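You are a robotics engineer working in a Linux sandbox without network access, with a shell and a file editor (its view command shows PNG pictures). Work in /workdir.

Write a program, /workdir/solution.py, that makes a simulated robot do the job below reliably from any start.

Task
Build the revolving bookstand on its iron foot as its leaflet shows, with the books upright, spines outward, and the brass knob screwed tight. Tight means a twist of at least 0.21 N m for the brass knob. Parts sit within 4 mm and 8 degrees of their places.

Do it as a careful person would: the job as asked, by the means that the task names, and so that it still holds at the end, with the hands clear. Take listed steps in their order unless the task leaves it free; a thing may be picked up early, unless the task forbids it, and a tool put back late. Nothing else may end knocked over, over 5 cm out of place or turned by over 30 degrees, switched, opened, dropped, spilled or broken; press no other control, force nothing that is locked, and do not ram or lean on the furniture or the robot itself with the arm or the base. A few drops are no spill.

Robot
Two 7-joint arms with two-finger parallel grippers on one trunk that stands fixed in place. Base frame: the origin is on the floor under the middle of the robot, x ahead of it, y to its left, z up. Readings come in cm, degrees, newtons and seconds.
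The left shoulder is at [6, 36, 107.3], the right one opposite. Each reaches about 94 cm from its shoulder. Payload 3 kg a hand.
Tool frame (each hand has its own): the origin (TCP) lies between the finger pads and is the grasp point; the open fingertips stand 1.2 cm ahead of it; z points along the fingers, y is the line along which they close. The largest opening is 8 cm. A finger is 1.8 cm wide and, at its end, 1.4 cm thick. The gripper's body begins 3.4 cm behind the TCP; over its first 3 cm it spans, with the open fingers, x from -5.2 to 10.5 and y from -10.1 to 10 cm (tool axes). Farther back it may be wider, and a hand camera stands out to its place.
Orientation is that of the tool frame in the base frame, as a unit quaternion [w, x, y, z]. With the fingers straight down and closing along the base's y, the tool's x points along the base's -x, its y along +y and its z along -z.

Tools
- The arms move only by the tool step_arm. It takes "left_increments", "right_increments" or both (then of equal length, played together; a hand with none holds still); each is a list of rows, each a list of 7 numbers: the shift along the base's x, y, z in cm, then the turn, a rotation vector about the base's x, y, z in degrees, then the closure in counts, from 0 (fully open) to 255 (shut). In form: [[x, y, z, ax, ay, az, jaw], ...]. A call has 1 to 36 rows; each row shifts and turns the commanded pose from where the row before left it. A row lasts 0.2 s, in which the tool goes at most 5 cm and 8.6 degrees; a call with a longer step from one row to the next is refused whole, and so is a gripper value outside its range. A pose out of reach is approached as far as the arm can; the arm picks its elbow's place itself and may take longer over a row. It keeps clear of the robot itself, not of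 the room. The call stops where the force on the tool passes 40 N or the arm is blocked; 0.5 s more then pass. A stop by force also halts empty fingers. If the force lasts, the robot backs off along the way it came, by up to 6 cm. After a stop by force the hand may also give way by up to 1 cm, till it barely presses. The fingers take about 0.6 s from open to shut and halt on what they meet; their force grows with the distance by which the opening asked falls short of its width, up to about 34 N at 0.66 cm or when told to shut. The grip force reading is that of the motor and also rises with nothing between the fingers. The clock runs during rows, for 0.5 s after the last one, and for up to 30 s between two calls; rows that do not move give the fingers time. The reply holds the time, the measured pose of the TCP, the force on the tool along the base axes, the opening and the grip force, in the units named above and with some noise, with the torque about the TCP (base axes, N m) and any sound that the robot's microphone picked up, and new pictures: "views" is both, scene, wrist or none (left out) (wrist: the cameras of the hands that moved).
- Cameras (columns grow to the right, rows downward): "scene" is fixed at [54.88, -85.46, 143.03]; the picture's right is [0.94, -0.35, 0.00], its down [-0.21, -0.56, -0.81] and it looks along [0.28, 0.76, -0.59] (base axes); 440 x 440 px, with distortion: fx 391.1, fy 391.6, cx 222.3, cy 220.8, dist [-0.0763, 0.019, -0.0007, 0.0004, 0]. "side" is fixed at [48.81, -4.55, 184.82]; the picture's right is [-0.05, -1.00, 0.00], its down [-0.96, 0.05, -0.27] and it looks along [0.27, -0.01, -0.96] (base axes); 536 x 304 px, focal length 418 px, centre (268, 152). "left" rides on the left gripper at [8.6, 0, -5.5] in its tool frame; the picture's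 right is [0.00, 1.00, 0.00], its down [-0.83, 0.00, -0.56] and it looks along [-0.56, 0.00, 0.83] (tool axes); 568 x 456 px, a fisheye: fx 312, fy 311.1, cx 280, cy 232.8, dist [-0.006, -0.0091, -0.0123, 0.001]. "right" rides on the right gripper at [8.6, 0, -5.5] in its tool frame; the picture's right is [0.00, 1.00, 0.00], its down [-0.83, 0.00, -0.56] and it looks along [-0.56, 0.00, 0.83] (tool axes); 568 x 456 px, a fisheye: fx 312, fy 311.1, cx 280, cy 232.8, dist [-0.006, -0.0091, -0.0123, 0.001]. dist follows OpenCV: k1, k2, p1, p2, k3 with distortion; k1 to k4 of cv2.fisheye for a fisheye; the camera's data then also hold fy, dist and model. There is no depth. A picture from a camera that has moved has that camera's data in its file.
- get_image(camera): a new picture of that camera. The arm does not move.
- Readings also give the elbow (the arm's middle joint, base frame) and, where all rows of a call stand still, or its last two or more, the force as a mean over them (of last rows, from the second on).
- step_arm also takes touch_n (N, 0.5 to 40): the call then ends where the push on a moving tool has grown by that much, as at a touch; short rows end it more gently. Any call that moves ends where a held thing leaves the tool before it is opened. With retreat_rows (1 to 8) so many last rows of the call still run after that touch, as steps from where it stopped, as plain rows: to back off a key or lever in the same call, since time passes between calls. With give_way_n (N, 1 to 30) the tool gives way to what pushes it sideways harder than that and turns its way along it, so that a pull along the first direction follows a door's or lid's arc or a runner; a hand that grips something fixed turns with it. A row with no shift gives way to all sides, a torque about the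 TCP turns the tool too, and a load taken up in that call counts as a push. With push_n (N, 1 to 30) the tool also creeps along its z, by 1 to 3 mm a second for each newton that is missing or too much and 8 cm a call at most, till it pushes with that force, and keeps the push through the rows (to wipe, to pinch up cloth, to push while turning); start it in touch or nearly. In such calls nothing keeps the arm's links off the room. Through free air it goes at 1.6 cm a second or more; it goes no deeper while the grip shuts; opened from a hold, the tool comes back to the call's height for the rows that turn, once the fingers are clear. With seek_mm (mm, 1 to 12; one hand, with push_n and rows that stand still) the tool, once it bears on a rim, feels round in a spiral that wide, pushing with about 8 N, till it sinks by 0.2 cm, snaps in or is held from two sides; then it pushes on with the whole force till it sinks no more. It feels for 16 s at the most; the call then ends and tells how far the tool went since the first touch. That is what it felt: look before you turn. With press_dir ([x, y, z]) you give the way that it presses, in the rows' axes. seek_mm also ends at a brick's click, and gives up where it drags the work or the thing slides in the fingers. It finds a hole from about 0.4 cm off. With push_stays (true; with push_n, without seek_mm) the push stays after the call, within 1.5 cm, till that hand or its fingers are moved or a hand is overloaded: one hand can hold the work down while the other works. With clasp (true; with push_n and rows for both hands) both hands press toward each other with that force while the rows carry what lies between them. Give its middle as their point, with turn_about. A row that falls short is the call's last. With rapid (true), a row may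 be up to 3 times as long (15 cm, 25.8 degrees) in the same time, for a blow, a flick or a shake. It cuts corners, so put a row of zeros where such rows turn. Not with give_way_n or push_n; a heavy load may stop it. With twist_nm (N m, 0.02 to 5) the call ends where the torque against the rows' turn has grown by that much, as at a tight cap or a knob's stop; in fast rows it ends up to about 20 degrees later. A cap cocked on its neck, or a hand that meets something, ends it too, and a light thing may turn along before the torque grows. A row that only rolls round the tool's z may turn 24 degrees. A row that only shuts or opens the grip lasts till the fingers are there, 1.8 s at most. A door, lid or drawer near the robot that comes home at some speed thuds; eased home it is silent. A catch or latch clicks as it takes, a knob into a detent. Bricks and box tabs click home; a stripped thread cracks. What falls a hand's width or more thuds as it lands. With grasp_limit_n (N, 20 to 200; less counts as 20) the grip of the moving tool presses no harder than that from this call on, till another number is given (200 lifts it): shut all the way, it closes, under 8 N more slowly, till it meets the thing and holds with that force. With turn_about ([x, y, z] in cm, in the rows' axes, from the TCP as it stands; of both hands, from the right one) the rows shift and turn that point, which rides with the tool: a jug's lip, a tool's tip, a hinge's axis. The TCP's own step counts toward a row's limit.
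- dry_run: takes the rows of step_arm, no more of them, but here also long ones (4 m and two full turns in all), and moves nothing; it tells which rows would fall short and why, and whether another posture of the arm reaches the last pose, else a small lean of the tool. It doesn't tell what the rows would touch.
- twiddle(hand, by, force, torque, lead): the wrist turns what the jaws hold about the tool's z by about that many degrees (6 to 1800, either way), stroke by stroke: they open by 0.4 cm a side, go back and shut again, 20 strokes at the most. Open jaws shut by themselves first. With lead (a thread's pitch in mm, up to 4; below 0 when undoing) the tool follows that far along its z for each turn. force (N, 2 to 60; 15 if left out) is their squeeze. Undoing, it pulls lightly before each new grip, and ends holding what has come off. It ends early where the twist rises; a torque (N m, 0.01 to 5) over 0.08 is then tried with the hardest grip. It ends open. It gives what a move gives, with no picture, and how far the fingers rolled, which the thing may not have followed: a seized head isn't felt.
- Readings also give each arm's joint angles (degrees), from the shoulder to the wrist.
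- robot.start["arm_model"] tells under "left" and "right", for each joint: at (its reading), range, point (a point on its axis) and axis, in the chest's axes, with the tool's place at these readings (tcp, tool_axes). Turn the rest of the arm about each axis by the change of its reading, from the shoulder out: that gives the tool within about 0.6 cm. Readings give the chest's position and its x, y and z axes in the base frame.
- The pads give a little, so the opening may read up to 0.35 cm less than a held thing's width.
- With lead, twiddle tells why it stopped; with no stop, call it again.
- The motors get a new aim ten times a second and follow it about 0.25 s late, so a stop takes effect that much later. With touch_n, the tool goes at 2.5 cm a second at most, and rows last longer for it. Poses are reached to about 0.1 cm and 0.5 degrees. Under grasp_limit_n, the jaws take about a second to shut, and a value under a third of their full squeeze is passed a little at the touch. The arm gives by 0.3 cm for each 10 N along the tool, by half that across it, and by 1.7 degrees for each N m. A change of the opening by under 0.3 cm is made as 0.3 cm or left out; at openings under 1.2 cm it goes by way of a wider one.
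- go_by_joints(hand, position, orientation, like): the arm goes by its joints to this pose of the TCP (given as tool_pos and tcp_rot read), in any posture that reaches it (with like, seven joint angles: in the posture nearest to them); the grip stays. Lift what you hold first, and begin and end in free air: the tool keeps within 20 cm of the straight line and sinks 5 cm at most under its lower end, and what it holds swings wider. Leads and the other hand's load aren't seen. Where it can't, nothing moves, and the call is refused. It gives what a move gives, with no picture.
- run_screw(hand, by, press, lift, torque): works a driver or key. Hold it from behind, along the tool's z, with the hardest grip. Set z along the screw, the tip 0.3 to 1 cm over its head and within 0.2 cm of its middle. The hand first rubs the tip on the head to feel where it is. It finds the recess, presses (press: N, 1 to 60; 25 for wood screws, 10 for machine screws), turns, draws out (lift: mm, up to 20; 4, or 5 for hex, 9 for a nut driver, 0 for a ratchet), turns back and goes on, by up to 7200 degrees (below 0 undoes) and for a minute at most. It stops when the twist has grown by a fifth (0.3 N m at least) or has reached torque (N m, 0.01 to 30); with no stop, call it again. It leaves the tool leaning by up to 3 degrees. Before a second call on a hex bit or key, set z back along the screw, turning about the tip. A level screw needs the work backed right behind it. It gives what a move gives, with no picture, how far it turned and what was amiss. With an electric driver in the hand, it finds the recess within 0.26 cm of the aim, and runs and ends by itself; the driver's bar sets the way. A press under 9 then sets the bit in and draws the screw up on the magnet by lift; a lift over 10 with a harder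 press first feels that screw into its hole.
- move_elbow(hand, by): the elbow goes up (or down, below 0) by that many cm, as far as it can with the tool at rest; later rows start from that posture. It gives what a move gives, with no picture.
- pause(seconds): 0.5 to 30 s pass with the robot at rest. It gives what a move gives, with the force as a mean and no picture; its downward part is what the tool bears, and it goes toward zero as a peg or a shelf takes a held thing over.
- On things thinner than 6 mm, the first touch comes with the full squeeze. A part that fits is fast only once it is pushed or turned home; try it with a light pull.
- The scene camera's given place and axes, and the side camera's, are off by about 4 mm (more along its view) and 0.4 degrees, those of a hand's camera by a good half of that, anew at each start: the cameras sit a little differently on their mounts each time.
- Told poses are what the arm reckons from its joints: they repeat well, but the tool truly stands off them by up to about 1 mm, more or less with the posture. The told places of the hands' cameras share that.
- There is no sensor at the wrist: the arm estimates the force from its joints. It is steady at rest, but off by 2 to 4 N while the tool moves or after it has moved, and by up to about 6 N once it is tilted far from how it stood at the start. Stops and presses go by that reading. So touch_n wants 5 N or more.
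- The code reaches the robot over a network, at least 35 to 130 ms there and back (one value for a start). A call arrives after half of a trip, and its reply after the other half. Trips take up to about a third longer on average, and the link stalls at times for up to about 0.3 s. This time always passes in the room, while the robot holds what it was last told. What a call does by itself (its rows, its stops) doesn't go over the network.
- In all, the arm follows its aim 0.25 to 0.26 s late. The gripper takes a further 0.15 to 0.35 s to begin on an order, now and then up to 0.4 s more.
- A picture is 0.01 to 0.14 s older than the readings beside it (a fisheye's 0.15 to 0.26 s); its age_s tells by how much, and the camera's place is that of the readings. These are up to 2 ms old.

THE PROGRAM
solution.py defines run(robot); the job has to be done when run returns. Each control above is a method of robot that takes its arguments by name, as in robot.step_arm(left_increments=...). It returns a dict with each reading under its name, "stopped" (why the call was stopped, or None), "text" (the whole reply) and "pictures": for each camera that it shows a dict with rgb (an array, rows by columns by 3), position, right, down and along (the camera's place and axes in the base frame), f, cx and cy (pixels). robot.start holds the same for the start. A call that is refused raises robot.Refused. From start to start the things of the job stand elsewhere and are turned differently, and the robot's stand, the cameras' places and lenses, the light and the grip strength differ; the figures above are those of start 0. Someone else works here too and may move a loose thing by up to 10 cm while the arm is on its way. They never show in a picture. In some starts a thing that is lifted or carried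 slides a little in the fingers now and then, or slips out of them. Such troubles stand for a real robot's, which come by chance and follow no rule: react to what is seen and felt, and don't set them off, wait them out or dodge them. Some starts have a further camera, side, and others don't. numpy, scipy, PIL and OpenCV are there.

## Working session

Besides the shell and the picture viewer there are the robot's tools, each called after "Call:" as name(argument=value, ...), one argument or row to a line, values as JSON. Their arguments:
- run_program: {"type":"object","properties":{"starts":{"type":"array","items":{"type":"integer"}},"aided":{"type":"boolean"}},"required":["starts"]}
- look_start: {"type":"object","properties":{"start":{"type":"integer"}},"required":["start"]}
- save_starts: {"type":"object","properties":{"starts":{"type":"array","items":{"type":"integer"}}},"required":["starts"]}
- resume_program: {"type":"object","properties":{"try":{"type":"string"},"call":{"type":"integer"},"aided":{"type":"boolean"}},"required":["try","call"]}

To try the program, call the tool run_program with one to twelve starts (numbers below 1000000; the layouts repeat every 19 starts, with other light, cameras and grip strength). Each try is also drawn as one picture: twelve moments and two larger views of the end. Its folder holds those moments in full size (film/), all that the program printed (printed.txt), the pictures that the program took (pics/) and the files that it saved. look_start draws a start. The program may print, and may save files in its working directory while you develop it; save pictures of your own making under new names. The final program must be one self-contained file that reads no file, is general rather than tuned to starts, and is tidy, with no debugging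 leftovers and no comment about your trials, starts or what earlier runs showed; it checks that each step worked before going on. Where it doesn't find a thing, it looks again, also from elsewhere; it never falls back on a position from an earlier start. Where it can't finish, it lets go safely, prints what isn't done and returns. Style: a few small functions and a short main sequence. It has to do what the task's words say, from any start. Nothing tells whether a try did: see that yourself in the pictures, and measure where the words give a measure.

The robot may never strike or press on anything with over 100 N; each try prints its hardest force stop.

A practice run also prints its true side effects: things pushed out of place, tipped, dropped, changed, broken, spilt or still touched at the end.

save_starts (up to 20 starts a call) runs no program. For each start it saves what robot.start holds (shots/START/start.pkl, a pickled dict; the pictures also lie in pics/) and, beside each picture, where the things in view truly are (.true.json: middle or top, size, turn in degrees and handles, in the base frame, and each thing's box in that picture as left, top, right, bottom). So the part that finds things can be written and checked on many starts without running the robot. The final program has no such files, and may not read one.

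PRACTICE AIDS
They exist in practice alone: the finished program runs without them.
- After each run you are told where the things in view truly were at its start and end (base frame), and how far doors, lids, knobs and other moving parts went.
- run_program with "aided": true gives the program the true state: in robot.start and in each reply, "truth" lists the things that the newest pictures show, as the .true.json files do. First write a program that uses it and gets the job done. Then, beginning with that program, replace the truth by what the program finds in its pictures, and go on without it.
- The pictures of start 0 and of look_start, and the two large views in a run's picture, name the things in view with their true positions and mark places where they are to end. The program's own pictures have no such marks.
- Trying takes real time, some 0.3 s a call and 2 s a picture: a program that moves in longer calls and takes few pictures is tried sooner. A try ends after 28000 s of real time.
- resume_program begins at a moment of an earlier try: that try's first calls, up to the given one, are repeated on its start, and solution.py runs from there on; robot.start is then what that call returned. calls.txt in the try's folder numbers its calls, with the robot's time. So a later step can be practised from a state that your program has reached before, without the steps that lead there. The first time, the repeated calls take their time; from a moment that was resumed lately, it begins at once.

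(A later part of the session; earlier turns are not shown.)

```bash
cd /workdir; cp -rl runs/080_* keep/; cd dev; cat ck.py; python3 ck.py <<'E'
132 69.2 -1.9 -125 | 70.8 -11.1 60.0 -3.5 67.5 7.2 78.4 -0.3 | 75.1 -0.8 145 72.4 1.1 146 68.1 4.1 -125 66.2 1.4 -126 63.2 -3.2 -35 65.9 -5.1 -35
133 68.5 0.1 -39 | 69.4 -9.3 59.3 -0.9 67.6 9.4 77.8 0.9 | 72.2 2.9 142 74.6 0.8 140 67.8 6.2 -130 65.8 3.6 -129 62.6 -0.7 -40 65.0 -2.9 -39
134 68.9 -2.1 144 | 70.3 -11.4 59.7 -3.5 67.5 7.1 78.1 -0.7 | 72.2 0.8 144 74.9 -1.2 144 67.8 3.8 -126 65.9 1.3 -124 62.9 -3.1 -37 65.3 -5.1 -37
135 67.4 -3.9 -36 | 76.6 -2.4 58.2 -5.5 65.9 5.2 68.9 -13.1 | 64.4 -0.6 -125 66.3 2.1 -126 61.4 -5.1 -35 64.0 -7.0 -36 68.6 -9.9 54 70.4 -7.3 55
136 69.2 -2.1 -126 | 70.6 -11.3 59.9 -3.5 67.7 7.2 78.4 -0.6 | 66.2 1.3 -126 68.1 3.9 -126 63.2 -3.3 -36 65.7 -5.1 -36 70.2 -8.1 54 72.2 -5.5 54
E
python3 - <<'E'
import numpy as np
D={132:(69.2,-1.9,-125,[70.8,-11.1,60.0,-3.5,67.5,7.2,78.4,-0.3]),133:(68.5,.1,-39,[69.4,-9.3,59.3,-0.9,67.6,9.4,77.8,0.9]),134:(68.9,-2.1,144,[70.3,-11.4,59.7,-3.5,67.5,7.1,78.1,-0.7]),135:(67.4,-3.9,-36,[76.6,-2.4,58.2,-5.5,65.9,5.2,68.9,-13.1]),136:(69.2,-2.1,-126,[70.6,-11.3,59.9,-3.5,67.7,7.2,78.4,-0.6])}
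for k,(x,y,a,p) in D.items():
    P=np.array(p[::2])+1j*np.array(p[1::2]); H=x+1j*y+(6.6+6.6j)*np.exp(1j*np.radians(a+90*np.arange(4)))
    print(k,'posts',np.abs(P[:,None]-H).min(1).round(2))
E
time OMP_NUM_THREADS=1 python3 endck.py <<'E'
080_start132 69.2 -1.9 -215
080_start133 68.5 0.1 -219
080_start134 68.9 -2.1 -216
080_start135 67.4 -3.9 -125.5
080_start136 69.2 -2.1 -126
E
```

```text
"""ck.py < lines: name shelfx shelfy yaw | 4 posts x y | books x y yaw ..."""
import sys,numpy as np
from fin import rot
for l in sys.stdin:
    a,p,b=l.split('|'); n,*a=a.split(); a=np.array(a,float); P=np.array(p.split(),float).reshape(-1,2); B=np.array(b.split(),float).reshape(-1,3)
    c=(a[:2]+P.sum(0))/(1+len(P)); y=a[2]; y+=np.mean([(np.degrees(np.arctan2(*(q-c)[::-1]))-y)%90-45 for q in P]); e=[]
    for x in B:
        k=round((x[2]-90-y)/90); an=y+90*k; u,w=rot(-an)@(x[:2]-c); e.append((k%4,u-4.45,w+(1.08 if w>-2.6 else 4.2),x[2]-90-an))
    print(n,' '.join('b%d%+.2f%+.2f%+.0f'%x for x in e),'max %.2f'%max(np.hypot(x[1],x[2]) for x in e))
132 b2-0.14-0.01-0 b2-0.13+0.17+1 b3-0.12-0.12-0 b3-0.11+0.07-1 b0+0.03+0.03-0 b0+0.04+0.21-0 max 0.22
133 b1+0.10+0.06+1 b1+0.00-0.01-1 b2+0.02-0.10-1 b2-0.09+0.06+0 b3-0.12+0.10-1 b3+0.06+0.23+0 max 0.24
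134 b3-0.14+0.15+0 b3-0.15-0.09+0 b0-0.05+0.09+0 b0-0.01+0.11+2 b1-0.10-0.05-1 b1+0.08-0.05-1 max 0.21
135 b2-0.07+0.11+1 b2-0.04-0.07-0 b3-0.02-0.01+1 b3+0.02+0.09-0 b0-0.01+0.05-0 b0-0.06+0.09+1 max 0.13
136 b3-0.08+0.11+0 b3-0.08+0.01+0 b0+0.06+0.11+0 b0+0.04+0.07+0 b1-0.05-0.07+0 b1+0.03+0.09+0 max 0.13
132 posts [0.02 0.02 0.12 0.02]
133 posts [0.14 0.09 0.08 0.18]
134 posts [0.1  0.06 0.06 0.06]
135 posts [0.04 0.14 0.13 0.04]
136 posts [0.06 0.1  0.09 0.04]
080_start132 END top+0.03-0.02-0.00 t0(0.7) knob+0.02+0.01+0.03 t1(0.7)
    before top, shelf 0.6: b-0.06+0.03+0(0.6) b-0.08-0.03+1(0.6) r-0.07+0.01+1(0.6) r-0.04+0.04+0(0.6) g+0.05+0.14+1(0.6) g+0.10+0.02+1(0.6) y-0.03+0.19+1(0.6) y+0.01+0.11-1(0.7)
080_start133 END top-0.03-0.04+0.01 t0(0.7) knob+0.01-0.01+0.03 t0(0.7)
    before top, shelf 0.6: b-0.04+0.02+1(0.6) b+0.07+0.01+0(0.6) r+0.03-0.00+1(0.6) r+0.03-0.04-0(0.7) g-0.04+0.01+1(0.6) g-0.05-0.05+1(0.7) y+0.03+0.16+2(0.6) y-0.05+0.09-1(0.6)
080_start134 END top+0.02-0.03+0.01 t0(0.7) knob+0.02-0.02+0.06 t1(0.6)
    before top, shelf 0.6: b+0.09+0.15+2(0.6) b-0.02+0.11+1(0.6) r-0.14+0.01+0(0.6) r-0.07-0.12-0(0.6) g-0.06+0.07+1(0.5) g-0.13-0.02+0(0.6) y-0.09+0.11+1(0.6) y-0.10+0.05-1(0.6)
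080_start135 END top-0.04+0.01-0.00 t0(0.7) knob-0.02-0.03+0.02 t1(0.6)
    before top, shelf 0.6: b+0.01+0.09-1(0.6) b+0.02-0.00-0(0.6) r-0.09+0.02+2(0.6) r-0.00-0.02+1(0.6) g-0.17+0.08+1(0.6) g-0.05+0.05+0(0.6) y-0.02-0.06+1(0.6) y-0.02-0.01-0(0.6)
080_start136 END top-0.01-0.04+0.00 t0(0.7) knob+0.02-0.00+0.04 t0(0.7)
    before top, shelf 0.6: b-0.04+0.04-0(0.7) b+0.02+0.11-1(0.6) r-0.05+0.01+2(0.5) r-0.04+0.03+1(0.6) g-0.06+0.02+1(0.6) g-0.03-0.09+0(0.6) y-0.05+0.04+2(0.6) y-0.07+0.01+1(0.6)
real	0m42.986s
user	0m41.563s
sys	0m0.319s
```

View /workdir/v/a.png

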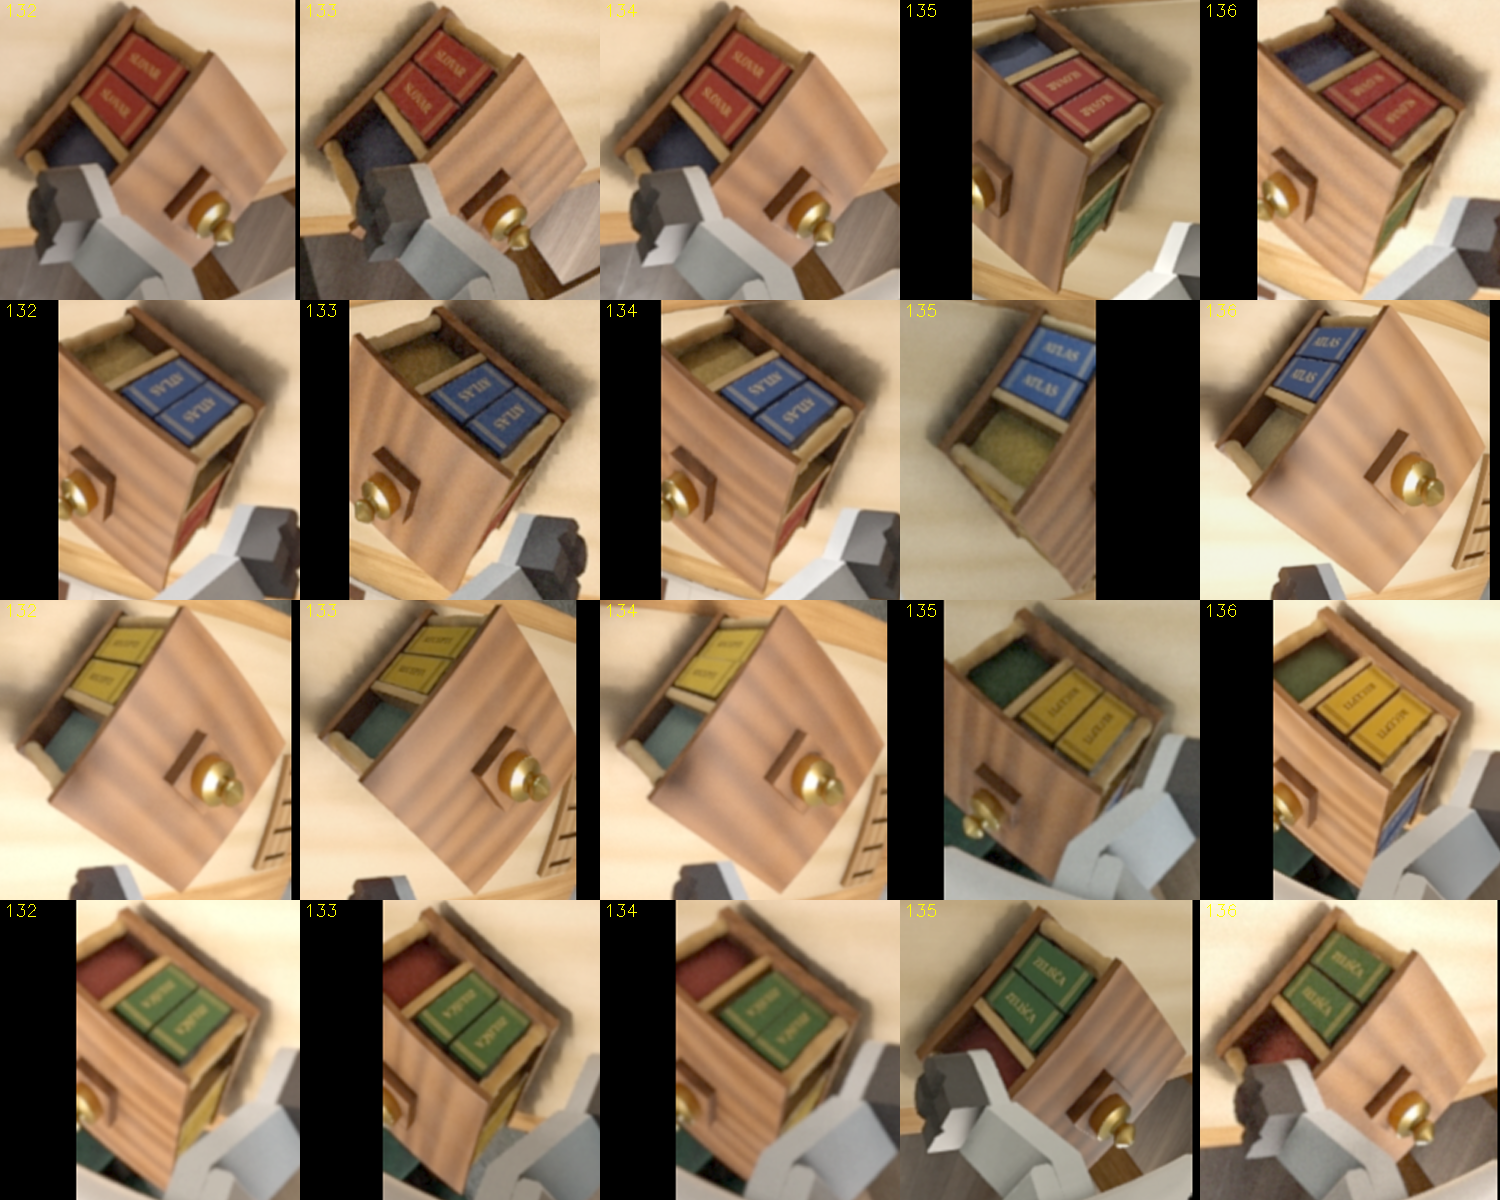

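Call:
run_program(
  starts=[137,138,139,140,141],
)

```text
start 137: the program ran to its end; ended at 1436 s after 702 calls; force stops 0; side effects: none; picture: runs/081_start137/film.png
truly, at the start (base frame, cm): iron foot middle [78.0, -12.6, 77.4], turned -91.0 degrees; turning shelf middle [82.0, 8.8, 81.6], turned -89.0 degrees; divider panel middle [74.8, 23.4, 79.8], turned -91.0 degrees; divider panel middle [79.1, 23.3, 79.8], turned -91.0 degrees; divider panel middle [83.4, 23.2, 79.8], turned -91.0 degrees; divider panel middle [87.7, 23.2, 79.8], turned -91.0 degrees; corner post middle [73.3, -48.1, 80.1], turned -91.0 degrees; corner post middle [77.6, -48.1, 80.1], turned -91.0 degrees; corner post middle [81.9, -48.2, 80.1], turned -91.0 degrees; corner post middle [86.2, -48.3, 80.1], turned -91.0 degrees; red miniature book middle [61.8, 6.4, 78.7], turned 118.0 degrees; red miniature book middle [61.8, -46.8, 78.7], turned -95.0 degrees; blue miniature book middle [64.6, -27.9, 78.7], turned 88.0 degrees; blue miniature book middle [65.5, -10.8, 78.7], turned -25.0 degrees; yellow miniature book middle [72.3, -2.0, 78.7], turned -99.0 degrees; yellow miniature book middle [68.8, -44.4, 78.7], turned -18.0 degrees
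truly, at the end (base frame, cm): iron foot middle [68.5, -2.9, 77.4], turned -18.0 degrees; turning shelf middle [68.5, -3.0, 83.6], turned -36.0 degrees; divider panel middle [72.7, -4.7, 82.0], turned 144.0 degrees; divider panel middle [64.2, -1.2, 82.0], turned -36.0 degrees; divider panel middle [66.8, -7.2, 82.0], turned 54.0 degrees; divider panel middle [70.2, 1.3, 82.0], turned 55.0 degrees; corner post middle [70.0, -12.2, 82.1], turned -96.0 degrees; corner post middle [59.3, -4.4, 82.1], turned -51.0 degrees; corner post middle [67.0, 6.3, 82.1], turned -155.0 degrees; corner post middle [77.7, -1.5, 82.1], turned -80.0 degrees; red miniature book middle [67.5, 3.3, 82.1], turned -126.0 degrees; red miniature book middle [65.5, 0.5, 82.1], turned -126.0 degrees; blue miniature book middle [65.1, -6.1, 82.1], turned -36.0 degrees; blue miniature book middle [62.5, -4.1, 82.1], turned -36.0 degrees; yellow miniature book middle [69.7, -9.0, 82.1], turned 55.0 degrees; yellow miniature book middle [71.4, -6.4, 82.1], turned 58.0 degrees
Done.

start 138: the program ran to its end; ended at 1514 s after 731 calls; force stops 0; side effects: none; picture: runs/081_start138/film.png
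truly, at the start (base frame, cm): iron foot middle [81.6, -3.9, 77.4], turned -172.0 degrees; turning shelf middle [81.5, 13.8, 81.6], turned -88.0 degrees; divider panel middle [74.0, 28.4, 79.8], turned -90.0 degrees; divider panel middle [78.3, 28.4, 79.8], turned -90.0 degrees; divider panel middle [82.6, 28.3, 79.8], turned -90.0 degrees; divider panel middle [86.9, 28.3, 79.8], turned -90.0 degrees; corner post middle [73.7, -43.1, 80.1], turned -90.0 degrees; corner post middle [78.0, -43.1, 80.1], turned -90.0 degrees; corner post middle [82.3, -43.2, 80.1], turned -90.0 degrees; corner post middle [86.6, -43.2, 80.1], turned -90.0 degrees; red miniature book middle [64.0, 8.2, 78.7], turned 99.0 degrees; red miniature book middle [63.7, -33.6, 78.7], turned -90.0 degrees; blue miniature book middle [63.8, -21.6, 78.7], turned -90.0 degrees; blue miniature book middle [60.3, 0.9, 78.7], turned 89.0 degrees; yellow miniature book middle [65.7, -6.3, 78.7], turned -69.0 degrees; yellow miniature book middle [60.3, -39.4, 78.7], turned -116.0 degrees
truly, at the end (base frame, cm): iron foot middle [69.0, -2.1, 77.4], turned 142.0 degrees; turning shelf middle [69.0, -2.2, 83.6], turned -34.0 degrees; divider panel middle [73.3, -3.8, 82.0], turned -34.0 degrees; divider panel middle [64.7, -0.7, 82.0], turned 146.0 degrees; divider panel middle [67.4, -6.5, 82.0], turned 56.0 degrees; divider panel middle [70.5, 2.1, 82.0], turned 57.0 degrees; corner post middle [70.8, -11.4, 82.1], turned 86.0 degrees; corner post middle [59.8, -4.0, 82.1], turned 177.0 degrees; corner post middle [67.1, 7.0, 82.1], turned -108.0 degrees; corner post middle [78.1, -0.4, 82.1], turned -64.0 degrees; red miniature book middle [65.9, 1.2, 82.1], turned -122.0 degrees; red miniature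 book middle [67.6, 3.8, 82.1], turned -124.0 degrees; blue miniature book middle [63.0, -3.5, 82.1], turned -33.0 degrees; blue miniature book middle [65.6, -5.4, 82.1], turned -34.0 degrees; yellow miniature book middle [72.0, -5.5, 82.1], turned 57.0 degrees; yellow miniature book middle [70.2, -8.2, 82.1], turned 56.0 degrees
Done.

start 139: the program ran to its end; ended at 1456 s after 704 calls; force stops 0; side effects: none; picture: runs/081_start139/film.png
truly, at the start (base frame, cm): iron foot middle [76.3, 0.6, 77.4], turned 55.0 degrees; turning shelf middle [82.5, 19.5, 81.6], turned -88.0 degrees; divider panel middle [75.1, 34.1, 79.8], turned -90.0 degrees; divider panel middle [79.4, 34.0, 79.8], turned -90.0 degrees; divider panel middle [83.7, 34.0, 79.8], turned -90.0 degrees; divider panel middle [88.0, 34.0, 79.8], turned -90.0 degrees; corner post middle [74.6, -37.4, 80.1], turned -90.0 degrees; corner post middle [78.9, -37.5, 80.1], turned -90.0 degrees; corner post middle [83.2, -37.5, 80.1], turned -90.0 degrees; corner post middle [87.5, -37.5, 80.1], turned -90.0 degrees; red miniature book middle [60.2, 3.1, 78.7], turned 37.0 degrees; red miniature book middle [64.7, -27.9, 78.7], turned -90.0 degrees; blue miniature book middle [60.7, -15.0, 78.7], turned -16.0 degrees; blue miniature book middle [67.4, 31.2, 78.7], turned 133.0 degrees; yellow miniature book middle [60.4, 17.2, 78.7], turned -56.0 degrees; yellow miniature book middle [64.5, -36.8, 78.7], turned -157.0 degrees
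truly, at the end (base frame, cm): iron foot middle [68.5, 1.0, 77.4], turned -42.0 degrees; turning shelf middle [68.4, 1.0, 83.6], turned 138.0 degrees; divider panel middle [64.4, 3.2, 82.0], turned 138.0 degrees; divider panel middle [72.4, -1.2, 82.0], turned -43.0 degrees; divider panel middle [66.2, -3.0, 82.0], turned 48.0 degrees; divider panel middle [70.6, 5.0, 82.0], turned 48.0 degrees; corner post middle [68.8, -8.3, 82.1], turned -30.0 degrees; corner post middle [59.1, 0.6, 82.1], turned -138.0 degrees; corner post middle [67.9, 10.3, 82.1], turned -54.0 degrees; corner post middle [77.7, 1.4, 82.1], turned -31.0 degrees; red miniature book middle [68.9, -5.3, 82.1], turned 48.0 degrees; red miniature book middle [70.9, -2.8, 82.1], turned 48.0 degrees; blue miniature book middle [74.5, 1.3, 82.1], turned 137.0 degrees; blue miniature book middle [72.1, 3.5, 82.1], turned 138.0 degrees; yellow miniature book middle [67.8, 7.1, 82.1], turned -129.0 degrees; yellow miniature book middle [65.8, 4.8, 82.1], turned -130.0 degrees
the red book slipped out of the fingers
Done.

start 140: the program ran to its end; ended at 1412 s after 683 calls; force stops 0; side effects: none; picture: runs/081_start140/film.png
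truly, at the start (base frame, cm): iron foot middle [85.6, -7.8, 77.4], turned -5.0 degrees; turning shelf middle [84.3, 9.2, 81.6], turned 87.0 degrees; divider panel middle [73.5, 29.5, 79.8], turned -90.0 degrees; divider panel middle [77.8, 29.5, 79.8], turned -90.0 degrees; divider panel middle [82.1, 29.5, 79.8], turned -90.0 degrees; divider panel middle [86.4, 29.5, 79.8], turned -90.0 degrees; corner post middle [73.5, -42.0, 80.1], turned -90.0 degrees; corner post middle [77.8, -42.0, 80.1], turned -90.0 degrees; corner post middle [82.1, -42.0, 80.1], turned -90.0 degrees; corner post middle [86.4, -42.0, 80.1], turned -90.0 degrees; red miniature book middle [61.9, -8.8, 78.7], turned 39.0 degrees; red miniature book middle [60.0, -32.2, 78.7], turned 79.0 degrees; blue miniature book middle [71.5, -20.5, 78.7], turned 6.0 degrees; blue miniature book middle [66.4, 2.6, 78.7], turned -98.0 degrees; yellow miniature book middle [60.8, 10.0, 78.7], turned 136.0 degrees; yellow miniature book middle [80.3, -19.3, 78.7], turned 161.0 degrees
truly, at the end (base frame, cm): iron foot middle [68.2, -4.0, 77.4], turned -104.0 degrees; turning shelf middle [68.2, -4.1, 83.6], turned 154.0 degrees; divider panel middle [72.6, -5.0, 82.0], turned 154.0 degrees; divider panel middle [63.7, -3.1, 82.0], turned -25.0 degrees; divider panel middle [67.2, -8.5, 82.0], turned -116.0 degrees; divider panel middle [69.1, 0.4, 82.0], turned 64.0 degrees; corner post middle [71.2, -12.8, 82.1], turned -41.0 degrees; corner post middle [59.3, -7.1, 82.1], turned 4.0 degrees; corner post middle [65.1, 4.8, 82.1], turned 95.0 degrees; corner post middle [77.0, -1.0, 82.1], turned -150.0 degrees; red miniature book middle [62.4, -6.3, 82.1], turned -26.0 degrees; red miniature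 book middle [65.4, -7.5, 82.1], turned -26.0 degrees; blue miniature book middle [71.8, -7.0, 82.1], turned 65.0 degrees; blue miniature book middle [70.3, -9.8, 82.1], turned 64.0 degrees; yellow miniature book middle [73.7, -1.9, 82.1], turned 155.0 degrees; yellow miniature book middle [70.9, -0.6, 82.1], turned 155.0 degrees
Done.

start 141: the program ran to its end; ended at 1439 s after 700 calls; force stops 0; side effects: none; picture: runs/081_start141/film.png
truly, at the start (base frame, cm): iron foot middle [82.9, -2.7, 77.4], turned 99.0 degrees; turning shelf middle [80.4, 15.3, 81.6], turned -87.0 degrees; divider panel middle [72.7, 29.7, 79.8], turned -89.0 degrees; divider panel middle [77.0, 29.8, 79.8], turned -89.0 degrees; divider panel middle [81.3, 29.9, 79.8], turned -89.0 degrees; divider panel middle [85.6, 29.9, 79.8], turned -89.0 degrees; corner post middle [73.9, -41.8, 80.1], turned -89.0 degrees; corner post middle [78.2, -41.7, 80.1], turned -89.0 degrees; corner post middle [82.5, -41.6, 80.1], turned -89.0 degrees; corner post middle [86.8, -41.6, 80.1], turned -89.0 degrees; red miniature book middle [68.1, 13.9, 78.7], turned -145.0 degrees; red miniature book middle [70.7, -33.2, 78.7], turned -117.0 degrees; blue miniature book middle [64.4, -23.0, 78.7], turned -14.0 degrees; blue miniature book middle [65.7, 29.1, 78.7], turned -69.0 degrees; yellow miniature book middle [60.0, -0.6, 78.7], turned 60.0 degrees; yellow miniature book middle [65.6, -40.9, 78.7], turned 52.0 degrees
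truly, at the end (base frame, cm): iron foot middle [68.9, -2.1, 77.4], turned 173.0 degrees; turning shelf middle [68.9, -2.1, 83.6], turned -33.0 degrees; divider panel middle [70.4, 2.2, 82.0], turned 57.0 degrees; divider panel middle [73.2, -3.6, 82.0], turned -33.0 degrees; divider panel middle [64.6, -0.6, 82.0], turned 147.0 degrees; divider panel middle [67.4, -6.4, 82.0], turned -123.0 degrees; corner post middle [70.8, -11.2, 82.1], turned -121.0 degrees; corner post middle [59.8, -4.0, 82.1], turned 157.0 degrees; corner post middle [67.0, 7.0, 82.1], turned -89.0 degrees; corner post middle [78.0, -0.2, 82.1], turned -77.0 degrees; red miniature book middle [74.8, -0.7, 82.1], turned 146.0 degrees; red miniature book middle [72.2, 1.0, 82.1], turned 148.0 degrees; blue miniature book middle [67.6, 3.8, 82.1], turned -123.0 degrees; blue miniature book middle [65.7, 1.1, 82.1], turned -124.0 degrees; yellow miniature book middle [63.1, -3.4, 82.1], turned -33.0 degrees; yellow miniature book middle [65.7, -5.3, 82.1], turned -33.0 degrees
Done.
```

```bash
cd /workdir; cp -rl runs/081_* keep/; cd dev; cat > /tmp/in81.txt <<'E'
137 68.5 -3.0 -36 | 70.0 -12.2 59.3 -4.4 67.0 6.3 77.7 -1.5 | 67.5 3.3 -126 65.5 0.5 -126 65.1 -6.1 -36 62.5 -4.1 -36 69.7 -9.0 55 71.4 -6.4 58
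138 69.0 -2.2 -34 | 70.8 -11.4 59.8 -4.0 67.1 7.0 78.1 -0.4 | 65.9 1.2 -122 67.6 3.8 -124 63.0 -3.5 -33 65.6 -5.4 -34 72.0 -5.5 57 70.2 -8.2 56
139 68.4 1.0 138 | 68.8 -8.3 59.1 0.6 67.9 10.3 77.7 1.4 | 68.9 -5.3 48 70.9 -2.8 48 74.5 1.3 137 72.1 3.5 138 67.8 7.1 -129 65.8 4.8 -130
140 68.2 -4.1 154 | 71.2 -12.8 59.3 -7.1 65.1 4.8 77.0 -1.0 | 62.4 -6.3 -26 65.4 -7.5 -26 71.8 -7.0 65 70.3 -9.8 64 73.7 -1.9 155 70.9 -0.6 155
141 68.9 -2.1 -33 | 70.8 -11.2 59.8 -4.0 67.0 7.0 78.0 -0.2 | 74.8 -0.7 146 72.2 1.0 148 67.6 3.8 -123 65.7 1.1 -124 63.1 -3.4 -33 65.7 -5.3 -33
E
python3 ck.py < /tmp/in81.txt
python3 - <<'E'
import numpy as np
for l in open('/tmp/in81.txt'):
    a,p,_=l.split('|'); k,x,y,a=map(float,a.split()); p=np.array(p.split(),float)
    P=p[::2]+1j*p[1::2]; H=x+1j*y+(6.6+6.6j)*np.exp(1j*np.radians(a+90*np.arange(4)))
    print(int(k),'posts',np.abs(P[:,None]-H).min(1).round(2))
E
OMP_NUM_THREADS=1 python3 endck.py <<'E'
081_start137 68.5 -3.0 -126
081_start138 69.0 -2.2 -124
081_start139 68.4 1.0 48
081_start140 68.2 -4.1 -26
081_start141 68.9 -2.1 -213
E
cd ..; for d in keep/080_* keep/081_*; do echo $d twiddles $(grep -c twiddle $d/calls.txt) "|" $(tr '\n' ';' < $d/printed.txt); done
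```

```text
137 b2+0.03-0.28-0 b2+0.01+0.04-0 b3+0.09+0.17-0 b3-0.01+0.01-0 b0+0.06+0.01+1 b0-0.08-0.00+4 max 0.29
138 b2-0.02-0.05+2 b2+0.01-0.03-0 b3-0.06-0.03+1 b3+0.08+0.06-0 b0-0.09+0.03+1 b0-0.09-0.10-0 max 0.13
139 b2+0.18-0.10+0 b2-0.03-0.03+0 b3-0.10-0.12-1 b3-0.10+0.02+0 b0+0.09+0.09+3 b0+0.02+0.01+2 max 0.21
140 b1+0.10+0.01-0 b1-0.13+0.11-0 b2+0.12+0.01+1 b2-0.01-0.04-0 b3-0.10+0.15+1 b3-0.16+0.12+1 max 0.20
141 b1-0.05+0.03-1 b1-0.05+0.02+1 b2-0.13-0.02+0 b2-0.02+0.16-1 b3-0.19+0.06+0 b3-0.02+0.16+0 max 0.20
137 posts [0.04 0.06 0.09 0.04]
138 posts [0.04 0.04 0.12 0.07]
139 posts [0.09 0.09 0.02 0.09]
140 posts [0.13 0.08 0.1  0.07]
141 posts [0.05 0.05 0.05 0.05]
081_start137 END top-0.06-0.02-0.00 t0(0.7) knob-0.01+0.02+0.03 t1(0.6)
    before top, shelf 0.5: b-0.01+0.09+1(0.7) b-0.01+0.03-1(0.7) r-0.02+0.03+0(0.6) r-0.03-0.18+1(0.6) g-0.14+0.03+0(0.6) g-0.07-0.04-0(0.6) y-0.08-0.02+1(0.6) y+0.08+0.06+1(0.6)
081_start138 END top-0.02-0.00-0.01 t0(0.7) knob-0.04+0.04+0.02 t0(0.7)
    before top, shelf 0.6: b+0.03+0.04-0(0.6) b-0.03+0.07-1(0.6) r-0.08-0.06+2(0.6) r-0.04+0.00+0(0.6) g-0.03+0.07+1(0.6) g-0.11-0.01-0(0.6) y-0.10-0.05+2(0.6) y-0.09-0.02+0(0.6)
081_start139 END top+0.01-0.01+0.01 t0(0.7) knob-0.01-0.00+0.04 t0(0.7)
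    before top, shelf 0.5: b-0.01-0.02+0(0.6) b+0.01-0.14-0(0.7) r-0.10+0.00+0(0.6) r+0.05-0.09+1(0.6) g-0.02+0.05-0(0.6) g+0.02-0.07-0(0.5) y-0.00+0.00+1(0.6) y-0.01+0.01+1(0.6)
081_start140 END top+0.01-0.01-0.01 t0(0.7) knob-0.01-0.00+0.02 t1(0.7)
    before top, shelf 0.6: b+0.07+0.04+2(0.6) b-0.05+0.04+0(0.6) r-0.11+0.12+1(0.6) r+0.09+0.05-1(0.6) g-0.06+0.06+1(0.5) g-0.08+0.15+0(0.6) y-0.11-0.02+1(0.6) y-0.01-0.04+1(0.6)
081_start141 END top-0.01-0.01+0.01 t0(0.7) knob-0.01+0.03+0.05 t1(0.7)
    before top, shelf 0.6: b+0.03+0.05+0(0.6) b-0.09-0.05+0(0.6) r-0.06+0.06+2(0.6) r+0.02+0.11-1(0.6) g-0.11-0.04+0(0.6) g-0.13-0.06+1(0.6) y-0.03+0.05-0(0.6) y-0.12+0.05-0(0.6)
keep/080_start132 twiddles 3 | the divider slipped out of the fingers;Done.;
keep/080_start133 twiddles 3 | Done.;
keep/080_start134 twiddles 3 | the green book doesn't seem to sit in its place;Done.;
keep/080_start135 twiddles 3 | the yellow book isn't where it was expected;Done.;
keep/080_start136 twiddles 3 | Done.;
keep/081_start137 twiddles 3 | Done.;
keep/081_start138 twiddles 3 | Done.;
keep/081_start139 twiddles 3 | the red book slipped out of the fingers;Done.;
keep/081_start140 twiddles 3 | Done.;
keep/081_start141 twiddles 3 | Done.;
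```

View /workdir/v/a.png

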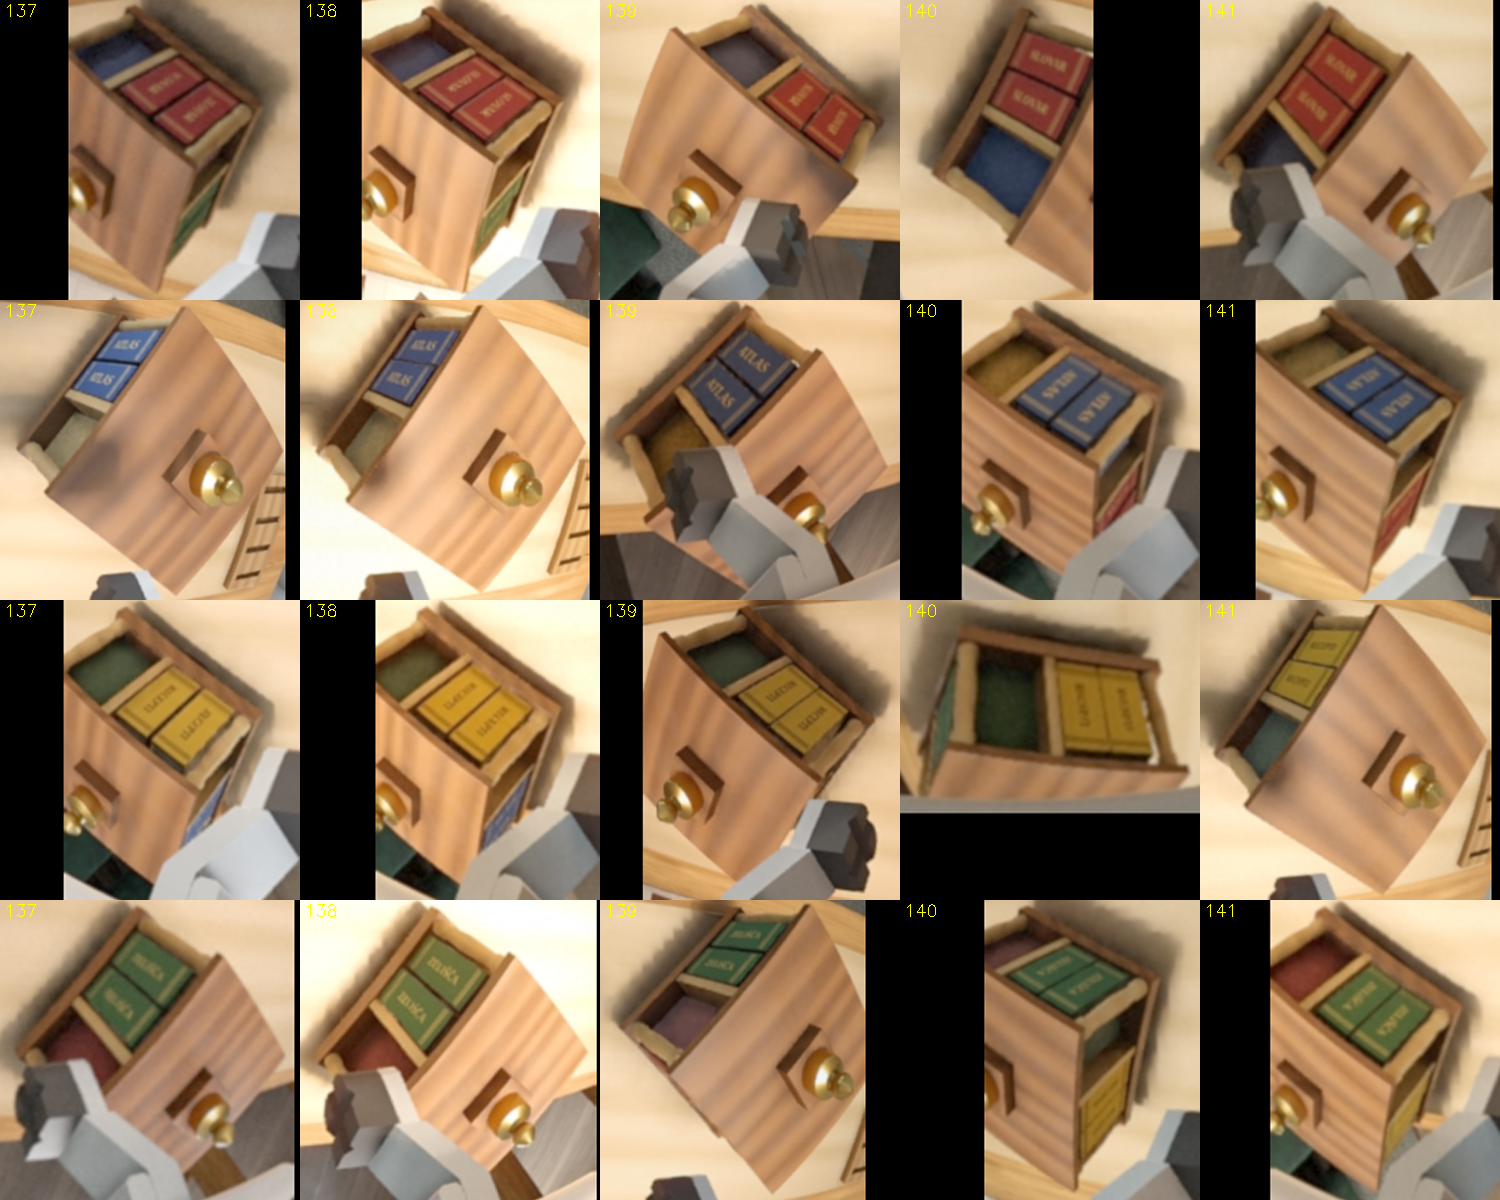

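View /workdir/runs/081_start139/film.png

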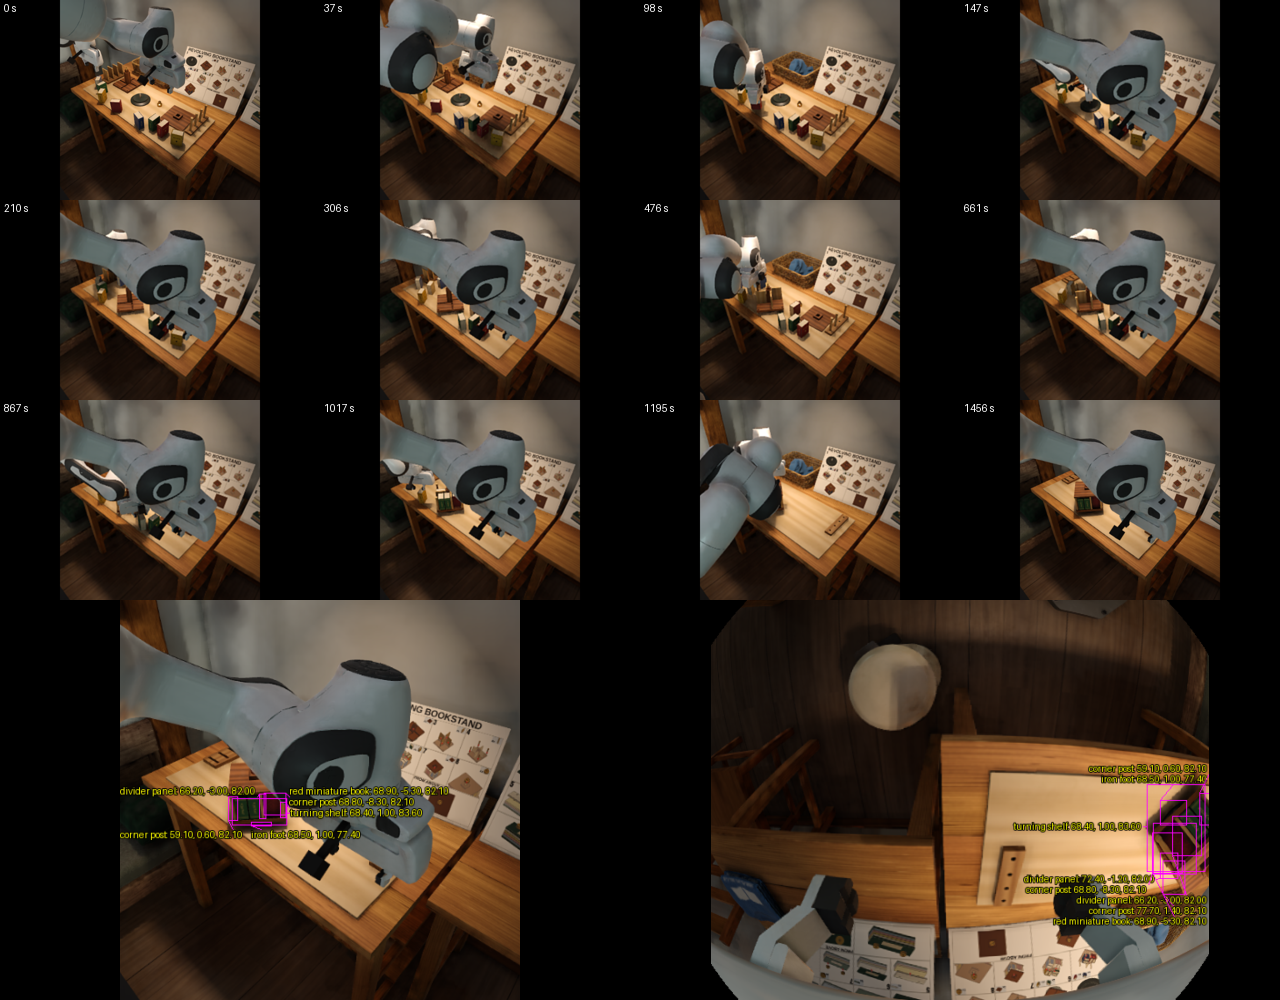

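```bash
cd /workdir; cmp solution.py dev/solution_80.py && echo "tested file"; python3 dev/lint.py solution.py; head -24 solution.py; echo ---; grep -n -i -E "open\(|pickle|imwrite|imread|truth|np\.load|np\.save|\.json|debug|TODO|start [0-9]|run [0-9]" solution.py; echo ---; grep -n "print(" solution.py; grep -n "^ *# " solution.py | grep -v -- "-----" | cut -c1-140
```

```text
tested file
long [] lines 2113
unused ['__str__']
longest [(38, 'advance'), (36, 'fit'), (30, 'insert'), (29, 'rate'), (26, 'recognise'), (25, 'plan_move')]
"""Build the revolving bookstand with two arms and their hand cameras.

Lengths are in cm and angles in degrees, in the base frame; poses are 4 x 4 matrices.
"""
import collections
import contextlib
import functools
import itertools

import cv2
import numpy as np
from scipy import linalg, ndimage, optimize, spatial
from scipy.spatial.transform import Rotation


class Trouble(Exception):
    """A step didn't go as planned."""


class Blocked(Trouble):
    """A hand didn't get where it was sent."""


class Slip(Trouble):
---
---
2103:            print(trouble)
2113:    print("Not in place: " + ", ".join(undone) if undone else "Done.")
395:# How far a part may have shifted and turned, along and about x, y and z.
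726:# Logarithms of red over green, blue over green and brightness: the cloths in the leaflet's order, then paper.
986:# A way to hold a part: the point between the pads, whether they close along its x rather than its y, its
987:# width there, the hand's leans relative to it, what speaks against it, and whether it serves to put the part
988:# in its place. The fingers may also come down at a slant to the part, which swings about the pivot as they shut.
1237:# A part's place on the shelf (the shelf's own: on the foot), where it comes in from, and how deep it sinks.
1530:# A shelf that is pushed askew has to be let back at this stride: if it drops, it throws the posts out.
1533:# A book's front corner goes past its neighbour's spine first, and then keeps close to it to miss the post.
```

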